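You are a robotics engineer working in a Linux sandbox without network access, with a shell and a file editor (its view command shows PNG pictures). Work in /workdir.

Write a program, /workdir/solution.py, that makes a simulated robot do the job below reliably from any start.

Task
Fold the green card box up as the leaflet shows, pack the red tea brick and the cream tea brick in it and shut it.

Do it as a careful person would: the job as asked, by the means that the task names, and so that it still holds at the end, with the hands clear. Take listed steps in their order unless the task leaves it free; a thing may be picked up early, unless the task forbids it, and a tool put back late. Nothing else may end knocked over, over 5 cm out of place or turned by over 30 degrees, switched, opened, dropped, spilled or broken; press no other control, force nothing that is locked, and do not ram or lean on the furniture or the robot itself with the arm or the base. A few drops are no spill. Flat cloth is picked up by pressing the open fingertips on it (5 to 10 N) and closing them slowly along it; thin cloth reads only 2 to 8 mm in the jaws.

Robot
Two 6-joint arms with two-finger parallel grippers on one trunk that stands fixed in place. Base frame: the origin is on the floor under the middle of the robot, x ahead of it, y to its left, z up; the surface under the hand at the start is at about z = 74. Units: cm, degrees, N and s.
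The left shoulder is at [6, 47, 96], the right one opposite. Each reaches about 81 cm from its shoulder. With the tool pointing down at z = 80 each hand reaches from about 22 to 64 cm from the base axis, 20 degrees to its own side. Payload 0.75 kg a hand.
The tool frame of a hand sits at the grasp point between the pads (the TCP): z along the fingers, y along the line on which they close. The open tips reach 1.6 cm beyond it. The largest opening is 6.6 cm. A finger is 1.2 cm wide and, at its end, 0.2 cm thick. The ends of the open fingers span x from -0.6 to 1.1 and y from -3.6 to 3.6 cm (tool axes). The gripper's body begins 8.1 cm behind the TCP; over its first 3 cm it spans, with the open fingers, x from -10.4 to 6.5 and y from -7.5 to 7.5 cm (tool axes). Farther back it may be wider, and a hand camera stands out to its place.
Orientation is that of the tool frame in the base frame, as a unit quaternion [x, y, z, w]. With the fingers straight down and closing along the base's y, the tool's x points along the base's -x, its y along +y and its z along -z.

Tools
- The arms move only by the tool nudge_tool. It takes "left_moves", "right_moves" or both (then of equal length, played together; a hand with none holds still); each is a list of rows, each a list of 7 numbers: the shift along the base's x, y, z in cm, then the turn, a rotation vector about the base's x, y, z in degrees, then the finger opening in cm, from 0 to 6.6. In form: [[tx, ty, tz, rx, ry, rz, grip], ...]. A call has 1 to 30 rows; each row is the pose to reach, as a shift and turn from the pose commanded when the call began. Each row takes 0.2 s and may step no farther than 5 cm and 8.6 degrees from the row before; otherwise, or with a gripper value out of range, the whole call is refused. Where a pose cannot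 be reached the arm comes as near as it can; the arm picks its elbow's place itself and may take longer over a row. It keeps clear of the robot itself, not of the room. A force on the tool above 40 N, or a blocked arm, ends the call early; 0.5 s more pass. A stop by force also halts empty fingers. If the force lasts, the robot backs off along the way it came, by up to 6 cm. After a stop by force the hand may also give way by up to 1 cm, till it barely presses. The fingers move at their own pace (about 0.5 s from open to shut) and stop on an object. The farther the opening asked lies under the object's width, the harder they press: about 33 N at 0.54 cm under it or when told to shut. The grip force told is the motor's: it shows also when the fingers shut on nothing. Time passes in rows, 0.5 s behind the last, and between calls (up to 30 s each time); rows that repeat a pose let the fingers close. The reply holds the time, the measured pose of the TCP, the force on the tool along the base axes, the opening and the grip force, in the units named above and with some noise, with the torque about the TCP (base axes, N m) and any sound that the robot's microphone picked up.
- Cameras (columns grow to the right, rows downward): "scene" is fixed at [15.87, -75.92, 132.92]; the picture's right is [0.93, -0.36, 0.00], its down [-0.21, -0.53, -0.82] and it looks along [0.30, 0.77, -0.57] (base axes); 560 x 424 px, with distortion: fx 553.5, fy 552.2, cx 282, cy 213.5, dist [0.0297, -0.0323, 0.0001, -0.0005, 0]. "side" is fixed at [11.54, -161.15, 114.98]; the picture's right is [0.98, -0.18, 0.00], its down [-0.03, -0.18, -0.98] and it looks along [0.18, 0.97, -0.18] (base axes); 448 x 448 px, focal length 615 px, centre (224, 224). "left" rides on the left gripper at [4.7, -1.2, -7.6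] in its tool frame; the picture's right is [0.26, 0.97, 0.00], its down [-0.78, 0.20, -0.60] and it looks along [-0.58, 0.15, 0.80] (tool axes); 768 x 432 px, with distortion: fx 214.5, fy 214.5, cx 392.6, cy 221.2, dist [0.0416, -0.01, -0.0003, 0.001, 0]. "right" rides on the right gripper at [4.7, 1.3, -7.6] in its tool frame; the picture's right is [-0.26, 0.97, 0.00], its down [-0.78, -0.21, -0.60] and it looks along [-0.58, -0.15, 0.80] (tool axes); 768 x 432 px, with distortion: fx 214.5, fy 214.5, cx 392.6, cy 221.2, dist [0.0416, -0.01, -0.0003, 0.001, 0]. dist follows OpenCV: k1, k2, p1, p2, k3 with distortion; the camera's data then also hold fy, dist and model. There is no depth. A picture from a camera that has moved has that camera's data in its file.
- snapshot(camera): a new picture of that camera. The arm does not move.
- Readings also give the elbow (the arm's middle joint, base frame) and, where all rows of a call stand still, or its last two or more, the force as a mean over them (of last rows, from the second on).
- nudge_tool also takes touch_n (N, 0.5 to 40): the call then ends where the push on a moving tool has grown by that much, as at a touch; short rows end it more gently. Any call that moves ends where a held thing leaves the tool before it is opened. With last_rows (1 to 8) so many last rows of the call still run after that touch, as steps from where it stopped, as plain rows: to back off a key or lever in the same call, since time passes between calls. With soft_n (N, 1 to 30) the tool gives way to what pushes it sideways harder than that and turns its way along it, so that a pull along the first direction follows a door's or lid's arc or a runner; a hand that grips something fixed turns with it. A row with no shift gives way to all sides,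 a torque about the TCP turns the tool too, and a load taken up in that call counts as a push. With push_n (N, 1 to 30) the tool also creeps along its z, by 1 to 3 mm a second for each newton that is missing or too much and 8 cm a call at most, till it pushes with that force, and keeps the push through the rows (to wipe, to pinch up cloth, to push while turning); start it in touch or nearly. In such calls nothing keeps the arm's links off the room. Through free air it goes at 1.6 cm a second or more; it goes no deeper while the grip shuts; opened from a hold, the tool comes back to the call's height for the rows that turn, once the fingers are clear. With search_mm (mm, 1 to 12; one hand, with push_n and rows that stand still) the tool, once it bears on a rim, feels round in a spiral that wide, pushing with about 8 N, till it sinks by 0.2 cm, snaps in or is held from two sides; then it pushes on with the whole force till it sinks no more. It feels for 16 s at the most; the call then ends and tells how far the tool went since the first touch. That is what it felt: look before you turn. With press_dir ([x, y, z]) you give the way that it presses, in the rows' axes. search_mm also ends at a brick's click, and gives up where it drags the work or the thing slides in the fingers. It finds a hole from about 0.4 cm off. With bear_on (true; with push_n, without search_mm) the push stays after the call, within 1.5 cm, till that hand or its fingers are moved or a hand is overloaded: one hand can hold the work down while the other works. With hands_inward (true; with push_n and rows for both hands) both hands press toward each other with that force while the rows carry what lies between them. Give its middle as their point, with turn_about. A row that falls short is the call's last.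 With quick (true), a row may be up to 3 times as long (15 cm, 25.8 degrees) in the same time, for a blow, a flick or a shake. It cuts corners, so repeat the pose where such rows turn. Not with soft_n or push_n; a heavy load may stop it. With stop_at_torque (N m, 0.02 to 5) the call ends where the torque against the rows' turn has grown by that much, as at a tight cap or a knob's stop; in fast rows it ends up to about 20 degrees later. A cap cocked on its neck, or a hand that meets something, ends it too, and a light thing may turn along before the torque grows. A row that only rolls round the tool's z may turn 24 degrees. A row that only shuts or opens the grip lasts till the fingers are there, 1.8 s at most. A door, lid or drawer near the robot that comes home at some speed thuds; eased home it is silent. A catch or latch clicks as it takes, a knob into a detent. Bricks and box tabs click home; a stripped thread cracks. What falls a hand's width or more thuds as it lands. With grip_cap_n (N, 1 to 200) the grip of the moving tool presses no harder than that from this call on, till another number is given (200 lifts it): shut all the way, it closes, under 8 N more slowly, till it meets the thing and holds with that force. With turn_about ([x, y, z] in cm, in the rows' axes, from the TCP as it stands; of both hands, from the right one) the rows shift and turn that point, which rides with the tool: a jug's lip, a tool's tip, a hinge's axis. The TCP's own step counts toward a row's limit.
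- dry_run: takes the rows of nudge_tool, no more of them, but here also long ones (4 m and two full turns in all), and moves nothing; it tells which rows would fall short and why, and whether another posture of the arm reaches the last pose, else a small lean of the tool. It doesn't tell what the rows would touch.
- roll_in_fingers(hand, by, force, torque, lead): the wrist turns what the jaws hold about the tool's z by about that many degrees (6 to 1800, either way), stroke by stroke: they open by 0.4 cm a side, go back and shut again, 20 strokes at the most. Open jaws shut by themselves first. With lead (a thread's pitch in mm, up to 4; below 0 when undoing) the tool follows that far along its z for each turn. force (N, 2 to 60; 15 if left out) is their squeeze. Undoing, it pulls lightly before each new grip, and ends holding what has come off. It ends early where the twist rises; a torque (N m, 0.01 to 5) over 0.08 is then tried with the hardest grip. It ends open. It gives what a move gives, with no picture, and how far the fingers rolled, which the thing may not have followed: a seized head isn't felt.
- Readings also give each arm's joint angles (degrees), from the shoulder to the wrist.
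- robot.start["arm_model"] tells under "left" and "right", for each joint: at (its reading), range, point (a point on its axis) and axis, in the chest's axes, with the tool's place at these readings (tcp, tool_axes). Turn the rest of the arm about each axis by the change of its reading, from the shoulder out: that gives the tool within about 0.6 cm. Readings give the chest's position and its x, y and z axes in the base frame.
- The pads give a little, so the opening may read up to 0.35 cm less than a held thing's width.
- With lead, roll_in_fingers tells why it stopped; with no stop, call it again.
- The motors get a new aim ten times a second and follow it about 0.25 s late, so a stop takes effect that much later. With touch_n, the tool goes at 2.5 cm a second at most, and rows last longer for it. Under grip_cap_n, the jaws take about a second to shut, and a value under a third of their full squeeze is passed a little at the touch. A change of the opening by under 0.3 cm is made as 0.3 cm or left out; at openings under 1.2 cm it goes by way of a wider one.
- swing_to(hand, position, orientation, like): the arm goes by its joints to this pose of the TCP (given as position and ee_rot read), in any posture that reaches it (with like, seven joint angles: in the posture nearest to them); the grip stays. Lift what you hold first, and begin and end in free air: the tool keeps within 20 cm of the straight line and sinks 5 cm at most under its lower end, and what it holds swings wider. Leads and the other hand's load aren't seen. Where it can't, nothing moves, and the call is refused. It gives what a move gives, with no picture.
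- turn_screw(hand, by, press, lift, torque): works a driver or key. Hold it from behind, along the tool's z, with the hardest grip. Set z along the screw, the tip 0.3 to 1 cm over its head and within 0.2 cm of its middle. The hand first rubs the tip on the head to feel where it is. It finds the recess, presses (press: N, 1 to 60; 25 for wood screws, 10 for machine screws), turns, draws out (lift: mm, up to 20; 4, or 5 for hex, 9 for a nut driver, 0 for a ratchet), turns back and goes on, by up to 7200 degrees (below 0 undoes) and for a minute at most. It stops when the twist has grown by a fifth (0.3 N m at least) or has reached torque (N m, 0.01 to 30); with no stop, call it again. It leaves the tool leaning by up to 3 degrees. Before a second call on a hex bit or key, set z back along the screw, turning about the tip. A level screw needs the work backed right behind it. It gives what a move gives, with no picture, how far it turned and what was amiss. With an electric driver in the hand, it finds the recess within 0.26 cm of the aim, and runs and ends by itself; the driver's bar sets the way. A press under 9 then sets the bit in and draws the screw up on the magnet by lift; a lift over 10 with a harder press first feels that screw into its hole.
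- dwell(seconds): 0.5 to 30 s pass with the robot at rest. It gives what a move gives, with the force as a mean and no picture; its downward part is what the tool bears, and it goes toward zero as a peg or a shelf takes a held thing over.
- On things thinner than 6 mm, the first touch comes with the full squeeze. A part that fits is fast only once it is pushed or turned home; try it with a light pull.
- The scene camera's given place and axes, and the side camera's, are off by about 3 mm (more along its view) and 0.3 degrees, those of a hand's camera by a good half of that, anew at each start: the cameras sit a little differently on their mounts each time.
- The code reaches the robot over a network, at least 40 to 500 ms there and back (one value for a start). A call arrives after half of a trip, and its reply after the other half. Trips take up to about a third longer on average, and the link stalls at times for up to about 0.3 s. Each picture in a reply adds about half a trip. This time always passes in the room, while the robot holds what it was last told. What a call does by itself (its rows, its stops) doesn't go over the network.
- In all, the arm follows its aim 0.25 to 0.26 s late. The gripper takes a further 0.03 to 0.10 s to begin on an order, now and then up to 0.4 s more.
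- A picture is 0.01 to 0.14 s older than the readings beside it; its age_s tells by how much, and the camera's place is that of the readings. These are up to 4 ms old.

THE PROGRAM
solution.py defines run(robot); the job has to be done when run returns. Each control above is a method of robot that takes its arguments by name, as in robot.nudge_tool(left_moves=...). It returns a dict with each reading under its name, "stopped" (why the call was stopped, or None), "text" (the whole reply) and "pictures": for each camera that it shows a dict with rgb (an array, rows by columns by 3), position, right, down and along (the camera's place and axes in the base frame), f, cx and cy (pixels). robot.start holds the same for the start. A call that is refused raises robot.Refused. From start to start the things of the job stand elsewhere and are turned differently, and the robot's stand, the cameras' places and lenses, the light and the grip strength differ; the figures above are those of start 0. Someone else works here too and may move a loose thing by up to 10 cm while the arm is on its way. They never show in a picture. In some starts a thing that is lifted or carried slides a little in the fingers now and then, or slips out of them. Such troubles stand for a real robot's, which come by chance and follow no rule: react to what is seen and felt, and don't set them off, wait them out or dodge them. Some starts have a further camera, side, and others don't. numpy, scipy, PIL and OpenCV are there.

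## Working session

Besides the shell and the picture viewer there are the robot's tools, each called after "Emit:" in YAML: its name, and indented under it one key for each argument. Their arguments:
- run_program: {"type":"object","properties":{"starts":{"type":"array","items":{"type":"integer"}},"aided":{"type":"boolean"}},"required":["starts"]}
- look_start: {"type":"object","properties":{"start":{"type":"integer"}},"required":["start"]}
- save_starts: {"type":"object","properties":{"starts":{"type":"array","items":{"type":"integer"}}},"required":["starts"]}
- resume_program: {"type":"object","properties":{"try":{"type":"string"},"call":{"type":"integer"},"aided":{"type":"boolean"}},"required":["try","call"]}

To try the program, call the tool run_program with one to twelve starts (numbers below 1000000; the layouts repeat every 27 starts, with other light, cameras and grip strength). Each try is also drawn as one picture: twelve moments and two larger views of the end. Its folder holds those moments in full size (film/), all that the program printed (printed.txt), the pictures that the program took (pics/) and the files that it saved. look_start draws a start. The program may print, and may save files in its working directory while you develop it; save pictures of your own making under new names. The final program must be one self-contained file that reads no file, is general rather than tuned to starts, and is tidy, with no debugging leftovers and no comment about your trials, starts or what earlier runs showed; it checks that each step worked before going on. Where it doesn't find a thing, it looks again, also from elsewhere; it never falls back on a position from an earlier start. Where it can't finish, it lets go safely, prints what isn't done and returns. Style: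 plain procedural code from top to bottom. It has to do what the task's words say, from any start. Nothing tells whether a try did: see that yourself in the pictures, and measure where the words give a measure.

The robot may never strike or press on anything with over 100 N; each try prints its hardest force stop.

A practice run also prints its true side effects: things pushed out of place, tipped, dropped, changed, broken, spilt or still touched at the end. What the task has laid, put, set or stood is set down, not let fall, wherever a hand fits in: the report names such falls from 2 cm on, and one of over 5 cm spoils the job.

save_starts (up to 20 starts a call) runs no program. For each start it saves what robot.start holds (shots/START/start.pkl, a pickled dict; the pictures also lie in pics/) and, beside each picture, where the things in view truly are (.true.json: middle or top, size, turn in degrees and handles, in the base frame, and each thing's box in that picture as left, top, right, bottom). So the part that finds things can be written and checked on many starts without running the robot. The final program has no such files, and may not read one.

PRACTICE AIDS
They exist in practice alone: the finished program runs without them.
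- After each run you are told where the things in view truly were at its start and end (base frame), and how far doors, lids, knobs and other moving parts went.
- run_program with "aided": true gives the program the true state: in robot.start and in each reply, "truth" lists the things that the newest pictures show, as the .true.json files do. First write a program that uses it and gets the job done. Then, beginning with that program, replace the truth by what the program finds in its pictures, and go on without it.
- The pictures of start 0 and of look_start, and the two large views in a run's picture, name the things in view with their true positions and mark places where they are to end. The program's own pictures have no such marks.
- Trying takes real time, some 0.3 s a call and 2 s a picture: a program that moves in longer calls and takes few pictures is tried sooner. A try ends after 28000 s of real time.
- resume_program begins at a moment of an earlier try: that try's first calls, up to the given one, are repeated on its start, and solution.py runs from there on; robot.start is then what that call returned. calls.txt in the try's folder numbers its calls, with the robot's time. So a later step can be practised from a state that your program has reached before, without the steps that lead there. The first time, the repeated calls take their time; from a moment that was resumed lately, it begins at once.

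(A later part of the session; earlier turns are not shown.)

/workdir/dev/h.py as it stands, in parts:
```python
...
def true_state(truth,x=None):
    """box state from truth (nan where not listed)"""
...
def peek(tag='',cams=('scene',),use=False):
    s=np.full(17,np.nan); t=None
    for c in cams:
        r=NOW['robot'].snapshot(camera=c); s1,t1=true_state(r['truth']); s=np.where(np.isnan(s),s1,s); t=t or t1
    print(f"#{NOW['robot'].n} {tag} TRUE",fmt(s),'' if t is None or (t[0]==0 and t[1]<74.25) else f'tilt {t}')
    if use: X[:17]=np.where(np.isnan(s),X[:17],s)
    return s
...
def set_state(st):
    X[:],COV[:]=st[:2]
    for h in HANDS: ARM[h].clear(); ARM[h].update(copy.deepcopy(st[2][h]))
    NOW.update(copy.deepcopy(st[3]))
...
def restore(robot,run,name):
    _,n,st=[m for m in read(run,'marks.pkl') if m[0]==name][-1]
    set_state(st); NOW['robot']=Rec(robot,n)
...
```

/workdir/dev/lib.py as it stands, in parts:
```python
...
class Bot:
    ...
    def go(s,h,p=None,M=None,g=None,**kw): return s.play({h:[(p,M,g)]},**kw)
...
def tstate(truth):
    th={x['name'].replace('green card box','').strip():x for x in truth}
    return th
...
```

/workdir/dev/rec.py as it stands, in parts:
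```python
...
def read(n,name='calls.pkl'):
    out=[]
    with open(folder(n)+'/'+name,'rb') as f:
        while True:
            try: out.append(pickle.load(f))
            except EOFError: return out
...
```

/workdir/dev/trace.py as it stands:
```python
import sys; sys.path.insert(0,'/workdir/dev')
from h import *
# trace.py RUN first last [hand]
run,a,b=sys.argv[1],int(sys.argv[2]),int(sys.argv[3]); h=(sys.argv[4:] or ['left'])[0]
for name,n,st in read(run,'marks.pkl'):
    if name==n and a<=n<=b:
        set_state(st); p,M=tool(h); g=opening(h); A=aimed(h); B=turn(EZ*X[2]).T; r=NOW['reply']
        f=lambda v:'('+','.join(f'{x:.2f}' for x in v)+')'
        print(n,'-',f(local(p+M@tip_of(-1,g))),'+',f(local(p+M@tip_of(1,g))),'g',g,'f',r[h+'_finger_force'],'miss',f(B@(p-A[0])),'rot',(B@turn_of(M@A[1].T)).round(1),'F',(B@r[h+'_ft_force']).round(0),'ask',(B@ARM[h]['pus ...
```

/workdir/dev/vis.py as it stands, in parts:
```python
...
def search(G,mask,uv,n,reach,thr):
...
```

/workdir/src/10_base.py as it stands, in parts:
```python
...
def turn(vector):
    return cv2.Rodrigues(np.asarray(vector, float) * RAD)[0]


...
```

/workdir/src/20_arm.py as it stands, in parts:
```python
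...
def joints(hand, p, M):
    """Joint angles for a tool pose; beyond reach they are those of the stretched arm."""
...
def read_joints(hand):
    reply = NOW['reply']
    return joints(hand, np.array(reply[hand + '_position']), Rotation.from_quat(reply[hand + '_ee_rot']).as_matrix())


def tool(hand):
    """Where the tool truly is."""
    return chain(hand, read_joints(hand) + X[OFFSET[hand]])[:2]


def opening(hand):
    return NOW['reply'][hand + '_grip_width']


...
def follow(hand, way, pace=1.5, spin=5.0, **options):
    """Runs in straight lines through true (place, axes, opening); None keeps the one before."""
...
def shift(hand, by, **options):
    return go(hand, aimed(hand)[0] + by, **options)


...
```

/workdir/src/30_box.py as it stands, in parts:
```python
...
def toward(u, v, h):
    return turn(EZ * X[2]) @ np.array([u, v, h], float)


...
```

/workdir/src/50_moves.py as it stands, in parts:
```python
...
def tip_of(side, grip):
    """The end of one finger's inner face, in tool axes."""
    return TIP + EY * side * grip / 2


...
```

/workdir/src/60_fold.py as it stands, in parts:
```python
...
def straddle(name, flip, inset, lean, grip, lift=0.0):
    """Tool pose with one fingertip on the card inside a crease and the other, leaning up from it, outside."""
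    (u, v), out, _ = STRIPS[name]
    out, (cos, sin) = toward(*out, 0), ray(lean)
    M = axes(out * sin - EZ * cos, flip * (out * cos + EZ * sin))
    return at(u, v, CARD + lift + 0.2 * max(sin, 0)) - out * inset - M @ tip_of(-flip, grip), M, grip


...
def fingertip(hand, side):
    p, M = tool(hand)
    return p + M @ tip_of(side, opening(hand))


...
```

```bash
cd /workdir; python dev/trace.py 30 45 66; python dev/show.py 30 left 54 63 67 76 -s 3 -r 290,150,520,290 -c 2
```

```text
45 - (0.02,-12.58,1.65) + (0.01,-5.99,1.76) g 6.59 f 0.0 miss (0.02,-0.16,-0.02) rot [-0.  -0.   0.1] F [ 1. -0.  2.] ask [0. 0. 0.]
46 - (-0.21,-12.52,1.53) + (-0.15,-5.93,1.66) g 6.59 f 0.0 miss (-0.16,-0.10,-0.13) rot [ 0.1  0.5 -0.5] F [-3. -1.  1.] ask [0. 0. 0.]
47 - (0.24,-12.31,1.75) + (0.21,-5.72,1.86) g 6.59 f 0.0 miss (0.21,0.11,0.09) rot [-0.1 -0.3  0.2] F [ 1.  0. -2.] ask [0. 0. 0.]
48 - (0.02,-12.31,1.89) + (0.02,-5.72,2.00) g 6.59 f 0.0 miss (0.01,0.11,0.23) rot [-0.  -0.4  0.1] F [ 4.  2. -2.] ask [0. 0. 0.]
49 - (-0.06,-12.48,1.50) + (-0.09,-5.89,1.63) g 6.59 f 0.0 miss (-0.06,-0.06,-0.16) rot [0.1 0.5 0.2] F [-4. -2.  2.] ask [0. 0. 0.]
50 - (-0.38,-12.61,0.18) + (-0.43,-6.06,0.27) g 6.55 f 0.2 miss (-0.38,-0.20,0.00) rot [-0.2  0.9  0.4] F [-3. -2. 22.] ask [  0.   0. -14.]
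51 - (-0.32,-11.59,0.17) + (-0.34,-6.09,0.28) g 5.5 f 12.5 miss (-0.31,-0.03,0.00) rot [0.1 0.7 0.2] F [-4. -5. 23.] ask [ -0.   4. -15.]
53 - (-0.22,-8.85,3.41) + (-0.21,-5.98,0.48) g 4.1 f 0.1 miss (-0.20,0.10,-0.15) rot [ 0.7  0.3 -0.5] F [-3. -5.  6.] ask [ -0.   4. -15.]
55 - (-0.00,-10.04,5.13) + (-0.04,-5.47,0.49) g 6.51 f 0.0 miss (-0.02,0.49,0.03) rot [0.8 0.3 0.2] F [4. 6. 1.] ask [ 0.  0. -8.]
56 - (0.38,-10.22,6.50) + (0.43,-5.64,1.82) g 6.55 f 0.1 miss (0.40,0.32,0.88) rot [ 0.6 -0.4 -0.2] F [ 2.  2. -2.] ask [0. 0. 0.]
57 - (0.41,-10.99,7.18) + (0.49,-4.44,7.24) g 6.55 f 0.1 miss (0.44,0.22,0.94) rot [ 0.5 -0.5 -0.7] F [ 5.  3. -3.] ask [0. 0. 0.]
59 - (0.40,-11.63,3.91) + (0.50,-5.09,4.08) g 6.55 f 0.1 miss (0.43,0.26,0.93) rot [ 0.6 -0.4 -0.8] F [-4. -2.  2.] ask [0. 0. 0.]
60 - (0.07,-11.95,3.00) + (0.04,-5.40,3.10) g 6.55 f 0.0 miss (0.06,-0.03,-0.02) rot [-0.1 -0.   0.2] F [ 1. -0.  1.] ask [0. 0. 0.]
61 - (-0.58,-12.12,0.17) + (-0.68,-5.61,0.26) g 6.51 f 0.1 miss (-0.60,-0.21,-0.01) rot [-0.2  1.   0.8] F [-5. -3. 20.] ask [  0.   0. -14.]
62 - (-0.29,-8.47,3.24) + (-0.37,-5.80,0.45) g 3.86 f 0.1 miss (-0.32,-0.12,-0.20) rot [-0.   1.1  0.6] F [-8. -7. 16.] ask [  0.   4. -15.]
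64 - (0.01,-9.90,5.10) + (-0.13,-5.36,0.44) g 6.51 f 0.1 miss (-0.07,0.45,-0.02) rot [0.5 0.5 1.2] F [3. 6. 8.] ask [ 0.  0. -8.]
65 - (0.33,-10.25,5.53) + (0.22,-5.66,0.81) g 6.59 f 0.1 miss (0.25,0.13,-0.12) rot [0.5 0.  1.3] F [ 3.  3. -4.] ask [0. 0. 0.]
66 - (0.13,-11.40,6.26) + (0.12,-4.81,6.27) g 6.59 f 0.1 miss (0.12,-0.15,-0.00) rot [ 0.1 -0.1  0.1] F [ 6.  3. -2.] ask [0. 0. 0.]
[54, 63, 67, 76]
```

View /workdir/v.png

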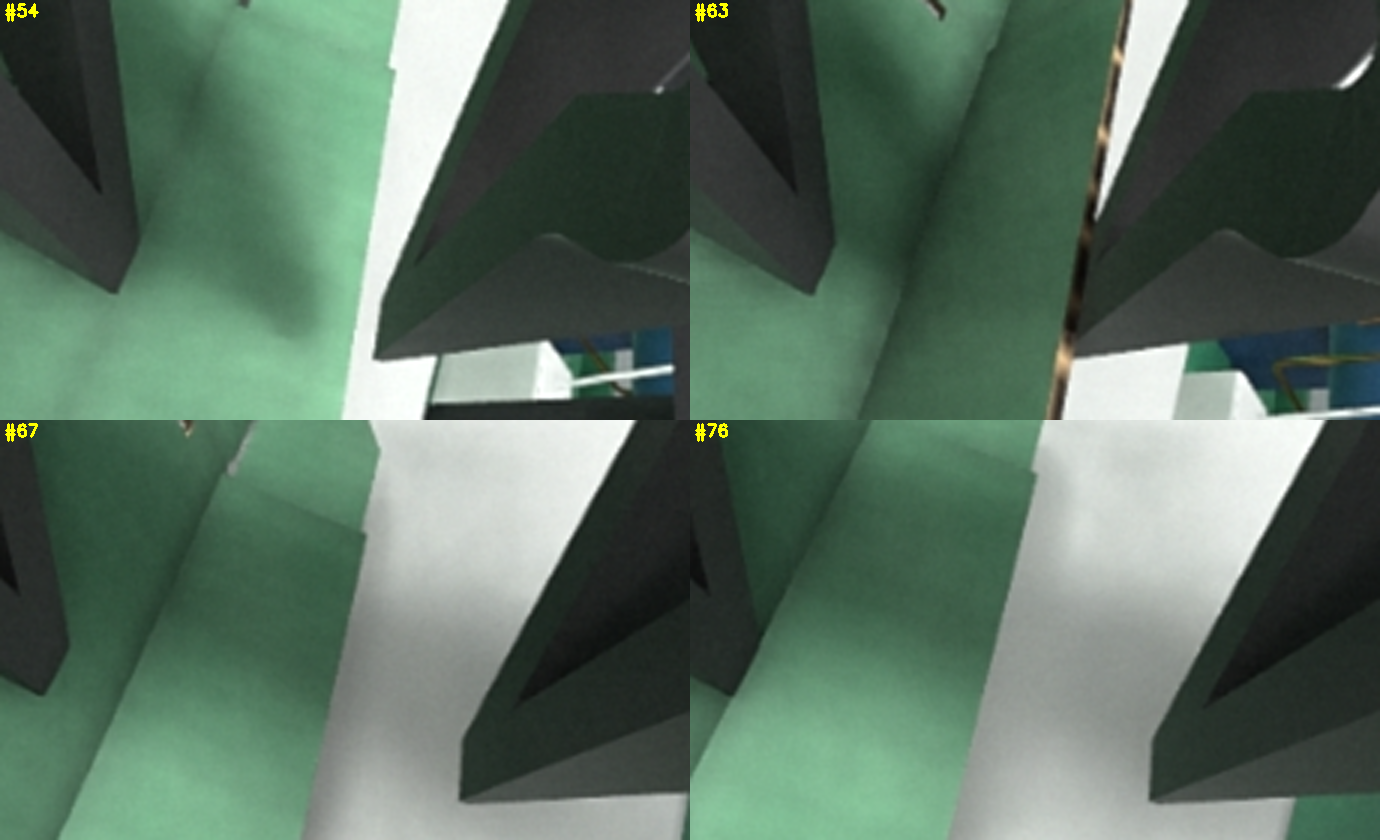

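```bash
cd /workdir; cat > solution.py <<'EOF'
import sys; sys.path.insert(0,'/workdir/dev')
from h import *
def stuck(h):
    r=NOW['robot'].snapshot(camera=h); s,t=true_state(r['truth']); th=lib.tstate(r['truth'])
    up=max(th[k]['pivot'][2] for k in th if 'pivot' in th[k] and k in('front wall','back wall','left side','right side','lid','lid flap'))
    if up<74.4: X[:17]=np.where(np.isnan(s),X[:17],s)
    return up-74.135
def run(robot):
    restore(robot,30,62); h='left'; name='side-'; flip=-1
    (u,v),out,width=STRIPS[name]; out=toward(*out,0)
    inset=(at(u,v,0)-fingertip(h,-flip))@out; lean=46
    follow(h,[straddle(name,flip,inset,lean,g) for g in np.linspace(opening(h),6.6,5)[1:]],push=-EZ*8,grip_cap_n=200,rest=0)
    print('opened',stuck(h))
    follow(h,[straddle(name,flip,inset,l,6.6) for l in np.linspace(lean,0,8)[1:]],push=-EZ*5); print('upright',stuck(h))
    go(h,push=(0,0,0)); shift(h,EZ*1.5); print('lifted',stuck(h)); peek('',(h,))
    if stuck(h)>0.3: return
    shift(h,EZ*5)
    # press tests on the base
    for lean,F,slide in ((25,20,0),(25,20,1.5),(35,20,0),(35,20,1.5),(45,12,1.5),(45,16,0),(45,16,1.5),(45,16,-1.5),(45,22,0),(35,28,0),(45,28,0)):
        go(h,*straddle(name,flip,7,lean,4,3)); ARM[h]['spot']=tip_of(-flip,4)
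        go(h,*straddle(name,flip,7,lean,4,0),push=-EZ*F,rest=3); z=fingertip(h,-flip)[2]-74; f=NOW['reply'][h+'_ft_force']
        if slide: go(h,*straddle(name,flip,7-slide,lean,4,0),pace=0.5)
        go(h,push=(0,0,0)); shift(h,EZ*1.5); s=stuck(h); print(f'lean {lean} F {F} slide {slide} z {z:.2f} F {f} stuck {s:.2f}')
        if s>0.3: break
EOF
```

```text
(no output)
```

Emit:
resume_program:
  try: "runs/030_start20"
  call: 62
  aided: true

```text
start 20: the program ran to its end; ended at 170 s after 43 calls; force stops 0; side effects: brick box is still touched; picture: runs/031_start20/film.png
truly, at the start (base frame, cm): green card box middle [40.9, 8.6, 74.1], turned 14.0 degrees; tea brick middle [40.4, -22.4, 74.8], turned -54.0 degrees; green card box inside top [40.9, 8.8, 74.3], turned 14.0 degrees; tea brick middle [54.5, -25.3, 74.8], turned -113.0 degrees; green card box inner wall middle [44.2, -4.7, 74.1], turned to 0.0 degrees (shut 90.0, open 0.0); green card box left side middle [31.5, 6.4, 74.1], turned to 0.0 degrees (shut 90.0, open 0.0); green card box left front ear middle [33.7, -2.5, 74.1], turned to -0.0 degrees (shut 90.0, open 0.0); green card box wall top middle [43.6, -2.4, 74.1], turned to -0.0 degrees (shut 90.0, open 0.0); green card box left back ear middle [29.4, 15.0, 74.1], turned to 0.0 degrees (shut 90.0, open 0.0); green card box front wall middle [43.1, -0.1, 74.1], turned to -0.0 degrees (shut 90.0, open 0.0); green card box back wall middle [38.8, 17.4, 74.1], turned to -0.0 degrees (shut 90.0, open 0.0); green card box left lid wing middle [28.3, 23.8, 74.1], turned to 0.0 degrees (shut 90.0, open 0.0); green card box right front ear middle [52.5, 2.1, 74.1], turned to -0.0 degrees (shut 90.0, open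 0.0); green card box lid middle [36.8, 25.6, 74.1], turned to 0.0 degrees (shut 90.0, open 0.0); green card box right side middle [50.4, 10.9, 74.1], turned to 0.0 degrees (shut 90.0, open 0.0); green card box right back ear middle [48.3, 19.6, 74.1], turned to 0.0 degrees (shut 90.0, open 0.0)
truly, at the end (base frame, cm): green card box middle [41.3, 11.7, 75.3], turned 16.0 degrees; tea brick middle [40.4, -22.4, 74.8], turned -54.0 degrees; green card box inside top [41.3, 11.8, 75.5], turned 16.0 degrees; tea brick middle [54.5, -25.3, 74.8], turned -113.0 degrees; green card box left side middle [32.5, 9.2, 75.7], turned to 47.2 degrees (shut 90.0, open 0.0); green card box front wall middle [43.8, 3.0, 75.4], turned to 0.1 degrees (shut 90.0, open 0.0); green card box back wall middle [38.9, 20.3, 75.3], turned to 1.3 degrees (shut 90.0, open 0.0); green card box right side middle [50.6, 14.3, 76.6], turned to 0.1 degrees (shut 90.0, open 0.0); green card box wall top middle [44.4, 0.7, 75.4], turned to -0.0 degrees (shut 90.0, open 0.0); green card box left front ear middle [35.0, 0.4, 75.7], turned to 0.0 degrees (shut 90.0, open 0.0); green card box left back ear middle [30.1, 17.8, 75.6], turned to 0.0 degrees (shut 90.0, open 0.0); green card box right front ear middle [53.0, 5.5, 76.6], turned to 0.1 degrees (shut 90.0, open 0.0); green card box inner wall middle [45.0, -1.5, 75.4], turned to -0.0 degrees (shut 90.0, open 0.0); green card box right back ear middle [48.2, 22.9, 76.5], turned to 0.0 degrees (shut 90.0, open 0.0); green card box lid middle [36.6, 28.4, 75.5], turned to 0.2 degrees (shut 90.0, open 0.0); green card box left lid wing middle [28.2, 26.3, 74.4], turned to 0.9 degrees (shut 90.0, open 0.0)
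truly, parts that move: green card box inner wall turns from 90 (shut) to 0 (open) degrees: 0 at the start, 0 to 0 on the way, -0 at the end; green card box left side turns from 90 (shut) to 0 (open) degrees: 0 at the start, 0 to 93 on the way, 47.2 at the end; green card box left front ear turns from 90 (shut) to 0 (open) degrees: -0 at the start, -0 to -0 on the way, 0 at the end; green card box wall top turns from 90 (shut) to 0 (open) degrees: -0 at the start, -0 to -0 on the way, -0 at the end; green card box left back ear turns from 90 (shut) to 0 (open) degrees: 0 at the start, 0 to 0 on the way, 0 at the end; green card box front wall turns from 90 (shut) to 0 (open) degrees: -0 at the start, -0 to 0.1 on the way, 0.1 at the end; green card box back wall turns from 90 (shut) to 0 (open) degrees: -0 at the start, -0 to 1.3 on the way, 1.3 at the end; green card box left lid wing turns from 90 (shut) to 0 (open) degrees: 0 at the start, 0 to 0.9 on the way, 0.9 at the end
opened 0.06499999999999773
upright 0.06499999999999773
lifted 0.06499999999999773
#70  TRUE (41.98,12.74,-74.3) s-=47 
lean 25 F 20 slide 0 z 0.38 F [-0.7, 1.6, 21.0] stuck 0.06
lean 25 F 20 slide 1.5 z 0.38 F [0.3, 2.3, 23.3] stuck 0.06
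lean 35 F 20 slide 0 z 0.42 F [-1.3, 2.5, 22.8] stuck 0.06
lean 35 F 20 slide 1.5 z 0.43 F [-4.3, 5.3, 24.4] stuck 0.06
lean 45 F 12 slide 1.5 z 0.48 F [0.7, 2.1, 13.9] stuck 0.06
lean 45 F 16 slide 0 z 0.46 F [-3.3, 3.8, 17.9] stuck 2.16
```

```bash
cd /workdir; cat > solution.py <<'EOF'
import sys; sys.path.insert(0,'/workdir/dev')
from h import *
def stuck(h):
    r=NOW['robot'].snapshot(camera=h); s,t=true_state(r['truth']); th=lib.tstate(r['truth'])
    up=max(th[k]['pivot'][2] for k in th if 'pivot' in th[k] and k in('front wall','back wall','left side','right side','lid','lid flap'))
    if up<74.4: X[:17]=np.where(np.isnan(s),X[:17],s)
    return up-74.135
def run(robot):
    restore(robot,31,104); h='left'; name='side-'; flip=-1
    def pose(lean,tilt,lift):
        p,M,g=straddle(name,flip,7,lean,4,lift); tip=p+M@tip_of(-flip,4)
        M=turn(toward(0,1,0)*tilt)@M
        return tip-M@tip_of(-flip,4)+EZ*0.55*abs(np.sin(tilt*RAD)),M,4
    def recover(lean,tilt,to):
        go(h,*pose(lean,tilt,0),push=-EZ*5)
        follow(h,[pose(to+(lean-to)*f,tilt*f,0) for f in np.linspace(1,0,6)[1:]])
        go(h,push=(0,0,0)); shift(h,EZ*1.5); s=stuck(h); print(f'  recover to {to}: {s:.2f}'); return s<0.3
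    if not (recover(45,0,25) or recover(25,0,5)): return
    for lean,tilt,F in ((38,0,28),(40,0,20),(42,0,20),(42,0,28),(45,0,25),(52,0,12),(52,0,16),(10,-30,20),(10,-45,14),(10,-45,22),(30,-30,20)):
        go(h,*pose(lean,tilt,3)); ARM[h]['spot']=tip_of(-flip,4)
        go(h,*pose(lean,tilt,0),push=-EZ*F,rest=3); z=fingertip(h,-flip)[2]-74; f=NOW['reply'][h+'_ft_force']
        go(h,push=(0,0,0)); shift(h,EZ*1.5); s=stuck(h); print(f'lean {lean} tilt {tilt} F {F} z {z:.2f} F {f} stuck {s:.2f}')
        if s>0.3 and not (recover(lean,tilt,25) or recover(25,0,5)): break
EOF
tail -2 runs/031_start20/calls.txt
```

```text
104 169.8 s nudge_tool
105 170.1 s snapshot
```

Emit:
resume_program:
  try: "runs/031_start20"
  call: 104
  aided: true

```text
start 20: the program ran to its end; ended at 252 s after 65 calls; force stops 0; side effects: none; picture: runs/032_start20/film.png
truly, at the start (base frame, cm): green card box middle [40.9, 8.6, 74.1], turned 14.0 degrees; tea brick middle [40.4, -22.4, 74.8], turned -54.0 degrees; green card box inside top [40.9, 8.8, 74.3], turned 14.0 degrees; tea brick middle [54.5, -25.3, 74.8], turned -113.0 degrees; green card box inner wall middle [44.2, -4.7, 74.1], turned to 0.0 degrees (shut 90.0, open 0.0); green card box left side middle [31.5, 6.4, 74.1], turned to 0.0 degrees (shut 90.0, open 0.0); green card box left front ear middle [33.7, -2.5, 74.1], turned to -0.0 degrees (shut 90.0, open 0.0); green card box wall top middle [43.6, -2.4, 74.1], turned to -0.0 degrees (shut 90.0, open 0.0); green card box left back ear middle [29.4, 15.0, 74.1], turned to 0.0 degrees (shut 90.0, open 0.0); green card box front wall middle [43.1, -0.1, 74.1], turned to -0.0 degrees (shut 90.0, open 0.0); green card box back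 wall middle [38.8, 17.4, 74.1], turned to -0.0 degrees (shut 90.0, open 0.0); green card box left lid wing middle [28.3, 23.8, 74.1], turned to 0.0 degrees (shut 90.0, open 0.0); green card box right front ear middle [52.5, 2.1, 74.1], turned to -0.0 degrees (shut 90.0, open 0.0); green card box lid middle [36.8, 25.6, 74.1], turned to 0.0 degrees (shut 90.0, open 0.0); green card box right side middle [50.4, 10.9, 74.1], turned to 0.0 degrees (shut 90.0, open 0.0); green card box right back ear middle [48.3, 19.6, 74.1], turned to 0.0 degrees (shut 90.0, open 0.0)
truly, at the end (base frame, cm): green card box middle [43.7, 10.5, 74.2], turned 17.0 degrees; tea brick middle [40.4, -22.4, 74.8], turned -54.0 degrees; green card box inside top [43.6, 10.7, 74.3], turned 17.0 degrees; tea brick middle [54.5, -25.3, 74.8], turned -113.0 degrees; green card box left side middle [35.0, 7.9, 75.7], turned to 47.1 degrees (shut 90.0, open 0.0); green card box back wall middle [41.1, 19.1, 74.1], turned to -0.0 degrees (shut 90.0, open 0.0); green card box left back ear middle [32.4, 16.4, 75.6], turned to 0.0 degrees (shut 90.0, open 0.0); green card box front wall middle [46.2, 1.9, 74.2], turned to 0.7 degrees (shut 90.0, open 0.0); green card box right side middle [53.0, 13.3, 74.2], turned to 0.1 degrees (shut 90.0, open 0.0); green card box left front ear middle [37.6, -0.8, 75.6], turned to 0.0 degrees (shut 90.0, open 0.0); green card box right back ear middle [50.4, 21.8, 74.2], turned to 0.6 degrees (shut 90.0, open 0.0); green card box wall top middle [46.9, -0.4, 74.2], turned to 0.1 degrees (shut 90.0, open 0.0); green card box lid middle [38.6, 27.2, 74.1], turned to 0.0 degrees (shut 90.0, open 0.0); green card box inner wall middle [47.6, -2.6, 74.2], turned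 to 0.0 degrees (shut 90.0, open 0.0); green card box right front ear middle [55.6, 4.6, 74.2], turned to 0.5 degrees (shut 90.0, open 0.0); green card box left lid wing middle [30.2, 24.9, 74.2], turned to 1.2 degrees (shut 90.0, open 0.0)
truly, parts that move: green card box inner wall turns from 90 (shut) to 0 (open) degrees: 0 at the start, 0 to 0 on the way, 0 at the end; green card box left side turns from 90 (shut) to 0 (open) degrees: 0 at the start, 0 to 93 on the way, 47.1 at the end; green card box left front ear turns from 90 (shut) to 0 (open) degrees: -0 at the start, -0 to -0 on the way, 0 at the end; green card box wall top turns from 90 (shut) to 0 (open) degrees: -0 at the start, -0 to 0.1 on the way, 0.1 at the end; green card box left back ear turns from 90 (shut) to 0 (open) degrees: 0 at the start, 0 to 0 on the way, 0 at the end; green card box front wall turns from 90 (shut) to 0 (open) degrees: -0 at the start, -0 to 1.7 on the way, 0.7 at the end; green card box back wall turns from 90 (shut) to 0 (open) degrees: -0 at the start, -0.9 to 1.2 on the way, -0 at the end; green card box left lid wing turns from 90 (shut) to 0 (open) degrees: 0 at the start, 0 to 1.2 on the way, 1.2 at the end
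  recover to 25: 0.06
lean 38 tilt 0 F 28 z 0.41 F [-4.9, 5.0, 28.8] stuck 0.06
lean 40 tilt 0 F 20 z 0.43 F [-7.8, 7.7, 23.5] stuck 0.06
lean 42 tilt 0 F 20 z 0.44 F [-6.3, 6.2, 22.8] stuck 0.06
lean 42 tilt 0 F 28 z 0.42 F [-6.0, 6.4, 28.0] stuck 0.06
#131 !! ended early: None ['row 2 (row 2: joint 2 at its end (1 is at the shoulder); short by 1.1 cm and 1.0 degrees)']
lean 45 tilt 0 F 25 z 0.43 F [6.2, -3.7, 16.2] stuck 0.06
#135 !! ended early: None ['row 2 (row 2: joint 2 at its end (1 is at the shoulder); short by 0.7 cm and 4.0 degrees)']
#136 !! ended early: None ['row 1 (row 1: joint 2 at its end (1 is at the shoulder); short by 2.1 cm and 4.0 degrees)']
lean 52 tilt 0 F 12 z 0.54 F [-2.3, 1.9, 4.0] stuck 0.96
#140 !! ended early: None ['row 1 (row 1: joint 2 at its end (1 is at the shoulder); short by 0.8 cm and 1.0 degrees)']
  recover to 25: 0.06
#145 !! ended early: None ['row 6 (row 6: joint 2 at its end (1 is at the shoulder); short by 0.3 cm and 2.0 degrees)']
#146 !! ended early: None ['row 1 (row 1: joint 2 at its end (1 is at the shoulder); short by 1.8 cm and 2.0 degrees)']
lean 52 tilt 0 F 16 z 2.27 F [2.0, -0.6, 1.4] stuck 0.06
lean 10 tilt -30 F 20 z 0.54 F [-9.1, 11.5, 35.4] stuck 0.06
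lean 10 tilt -45 F 14 z 0.72 F [-4.6, 2.8, 22.2] stuck 0.06
lean 10 tilt -45 F 22 z 0.71 F [-2.7, 2.7, 26.6] stuck 0.06
lean 30 tilt -30 F 20 z 0.63 F [-5.8, 8.4, 31.2] stuck 0.06
```

```bash
cd /workdir
cat > dev/fric2.py <<'EOF'
import sys; sys.path.insert(0,'/workdir/dev')
from h import *
import matplotlib; 
EOF
python -c "import matplotlib; print(matplotlib.__version__)"; cat > dev/fric2.py <<'EOF'
import sys; sys.path.insert(0,'/workdir/dev')
from h import *
R=[]
for run in sys.argv[1:]:
    prev=None
    for name,n,st in read(run,'marks.pkl'):
        if name!=n: continue
        set_state(st); h='left'; a=ARM[h]; q=read_joints(h); c=joints(h,*a['command'])
        ok=np.abs(a['push']).max()==0 and np.abs(c-q).max()<3.2 and tool(h)[0][2]>76.3 and a['slack'].any()
        if ok and prev is not None: R.append(np.r_[int(run),n,q,c+sag(h,q)-q,a['slack'],q-prev])
        prev=q
R=np.array(R); q=R[:,2:8]; lag=R[:,8:14]; sl=R[:,14:20]; mv=R[:,20:26]
print(len(R))
for j in range(6):
    out=[]
    for lo,hi in ((0.0,0.03),(0.03,0.3),(0.3,1),(1,4),(4,400)):
        for s in (1,-1):
            m=(sl[:,j]*s>0.99)&(np.abs(mv[:,j])>=lo)&(np.abs(mv[:,j])<hi)
            out.append(f"{np.median(lag[m,j]):+.2f}~{1.48*np.median(np.abs(lag[m,j]-np.median(lag[m,j]))):.2f}({m.sum()})" if m.sum()>2 else '-')
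    print(j,' '.join(out))
for j in (1,2):
    m=(np.abs(sl[:,j])>0.99)&(np.abs(mv[:,j])>0.2)
    o=np.argsort(q[m,1])
    print(j,' '.join(f"{a:.0f}:{b:+.2f}{'^' if s>0 else 'v'}" for a,b,s in zip(q[m,1][o],lag[m,j][o],sl[m,j][o]))[:2500])
EOF
python dev/fric2.py 28 30 31 32
```

```text
116
0 +0.09~0.10(18) -0.20~0.19(8) +0.03~0.28(11) -0.27~0.10(17) +0.23~0.03(6) -0.13~0.06(7) +0.13~0.23(6) -0.04~0.19(8) +0.22~0.09(7) -0.11~0.16(11)
1 - - +0.60~0.18(5) +0.19~0.36(15) +0.61~0.37(7) -0.65~0.73(18) +1.33~0.36(6) -0.32~0.54(19) +0.75~0.37(15) -0.70~0.28(20)
2 - - +0.29~0.23(7) -0.44~0.56(11) +0.58~0.47(17) -0.40~0.23(14) +0.25~0.79(10) +0.58~0.40(14) +0.55~0.50(16) -0.41~0.57(11)
3 - -0.11~0.03(4) +0.12~0.50(8) -0.18~0.20(23) +0.04~0.19(7) -0.11~0.21(20) -0.17~0.38(12) -0.27~0.15(5) -0.03~0.34(11) -0.22~0.21(13)
4 - - -0.07~0.77(20) -0.07~0.15(7) +0.02~0.40(22) - -0.28~0.55(14) -0.73~0.36(7) +0.10~0.45(20) -0.05~0.38(19)
5 - - +0.32~0.09(7) -0.35~0.32(11) -0.04~0.22(9) -0.28~0.38(26) +0.02~0.05(5) -0.29~0.35(21) +0.21~0.24(11) -0.52~0.15(11)
1 10:-0.76v 11:-0.86v 12:-0.69v 12:-0.71v 20:+0.44^ 20:+0.50^ 22:-0.78v 25:-0.91v 29:-0.08v 29:-0.62v 30:-0.92v 30:+0.57^ 31:-0.08v 31:-0.22v 31:-0.05v 31:-0.12v 31:-0.31v 33:+1.39^ 33:+1.64^ 33:+1.46^ 33:-0.69v 33:+1.59^ 34:-0.56v 34:+0.60^ 34:-0.11v 34:+0.84^ 34:+1.39^ 34:+0.49^ 34:-1.96v 34:-1.14v 34:+1.26^ 34:+0.50^ 35:-0.73v 35:-1.78v 35:-0.46^ 36:-0.86v 36:-2.10v 36:-0.01v 37:-0.88v 38:-1.73v 38:-1.90v 39:-0.75v 39:-0.61v 40:-0.77v 40:+0.75^ 40:+0.75^ 40:+0.86^ 40:+0.53^ 44:+0.87^ 46:-0.37^ 47:-1.67v 48:-0.95v 49:+1.66^ 50:-0.10v 50:-0.33v 51:+0.07v 51:-0.10v 52:-0.12v 53:-0.15v 53:-1.38v 54:-0.65v 54:+0.40v 54:+0.14v 55:-1.76v 55:+0.04v 56:+1.77^ 56:+0.05v 57:+0.00v 57:+0.88^ 57:+0.29v 58:+1.71^ 60:-0.36v 60:+1.37^ 62:-0.81v 63:-0.27v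 63:+0.05v 63:-0.07v 64:-0.38v 64:-0.48v 65:-0.36v 65:+1.16^ 65:-0.32v 66:+0.26v 67:+0.69^ 67:+1.49^ 68:-1.49v 69:-1.48v 69:+0.98^ 70:-1.83v 70:+0.61^
2 10:+0.59^ 11:+0.51^ 12:+0.31^ 12:+0.32^ 19:+0.10^ 20:+0.23^ 20:+0.31^ 22:-0.53v 25:-0.41v 29:+1.35^ 29:+0.17^ 30:+0.44^ 30:-0.62v 31:+0.31v 31:+1.32^ 31:+1.26^ 31:+1.22^ 31:+1.54^ 33:+1.14^ 33:+0.58^ 33:+0.30v 33:+0.26^ 33:-0.22v 34:-1.13v 34:+0.20^ 34:+1.03^ 34:-0.46v 34:-0.93v 34:+1.34^ 34:-0.49v 34:+0.65^ 34:+0.32^ 34:+1.43^ 34:-0.41v 35:+0.19^ 35:+0.86^ 36:+0.93^ 37:+0.14v 38:+0.51^ 38:+0.33^ 39:-0.39v 40:+0.24^ 40:-0.04^ 40:-1.06v 44:-0.96v 46:-0.41v 47:+0.33^ 48:-0.42v 49:-0.03v 50:+0.64v 51:-0.13v 52:+0.29v 52:+0.24v 53:+0.41v 54:+0.23^ 55:+0.71v 56:-0.13v 56:+0.39^ 57:-0.14v 57:-0.79v 57:+0.56^ 58:+0.12v 59:+0.24v 60:+1.60^ 60:+0.52v 61:+0.89v 62:+2.34^ 63:+0.72v 63:+0.30v 63:+0.75^ 63:+1.37v 64:+0.84v 64:+1.55^ 65:-0.47v 65:+1.20^ 65:+0.71v 65:+1.19^ 65:+0.64v 66:+0.04v 66:+0.58v 67:-0.54v 67:+0.42v 68:-1.11^ 69:-0.58^ 69:-0.20^ 70:+0.27^Traceback (most recent call last):
  File "<string>", line 1, in <module>
    import matplotlib; print(matplotlib.__version__)
    ^^^^^^^^^^^^^^^^^
ModuleNotFoundError: No module named 'matplotlib'
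```

```bash
cd /workdir; python - <<'EOF'
import sys; sys.path.insert(0,'dev')
from rec import *
import re
for run in (22,23,24,25,26,27,28,29,30):
    try: C=read(run)
    except Exception as e: print(run,e); continue
    for n,c in enumerate(C):
        if c[0]=='nudge_tool' and c[2].get('stopped'):
            rows=c[1].get('left_moves') or c[1]['right_moves']; k=int(re.search(r'row (\d+)',c[2]['stopped'])[1])
            p=[x for x in C[:n] if x[0]=='nudge_tool']
            p=p[-1][2] if p else {}
            print(run,n,f'row {k}/{len(rows)}','before g',p.get('left_grip_width'),p.get('left_finger_force'),'cmd',[round(r[6],1) for r in rows[:k]][-7:],'after g',c[2]['left_grip_width'],c[2]['left_finger_force'],'F',c[2]['left_ft_force'][2],c[2]['stopped'][28:60])
EOF
```

```text
26 108 row 2/3 before g 2.03 2.5 cmd [1.7, 1.5] after g 1.6 2.3 F 3.9 : the held thing left the tool; 
27 140 row 14/15 before g 5.77 9.3 cmd [4.5, 4.3, 4.2, 4.0, 4.0, 4.0, 4.0] after g 3.9 0.1 F 0.6 ): the held thing left the tool;
30 52 row 15/15 before g 5.5 12.5 cmd [4.6, 4.5, 4.4, 4.3, 4.2, 4.1, 4.1] after g 3.9 0.0 F -0.5 ): the held thing left the tool;
30 70 row 14/18 before g 6.28 0.1 cmd [4.6, 4.5, 4.3, 4.1, 4.0, 4.0, 4.0] after g 3.86 0.0 F 4.4 ): the held thing left the tool;
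```

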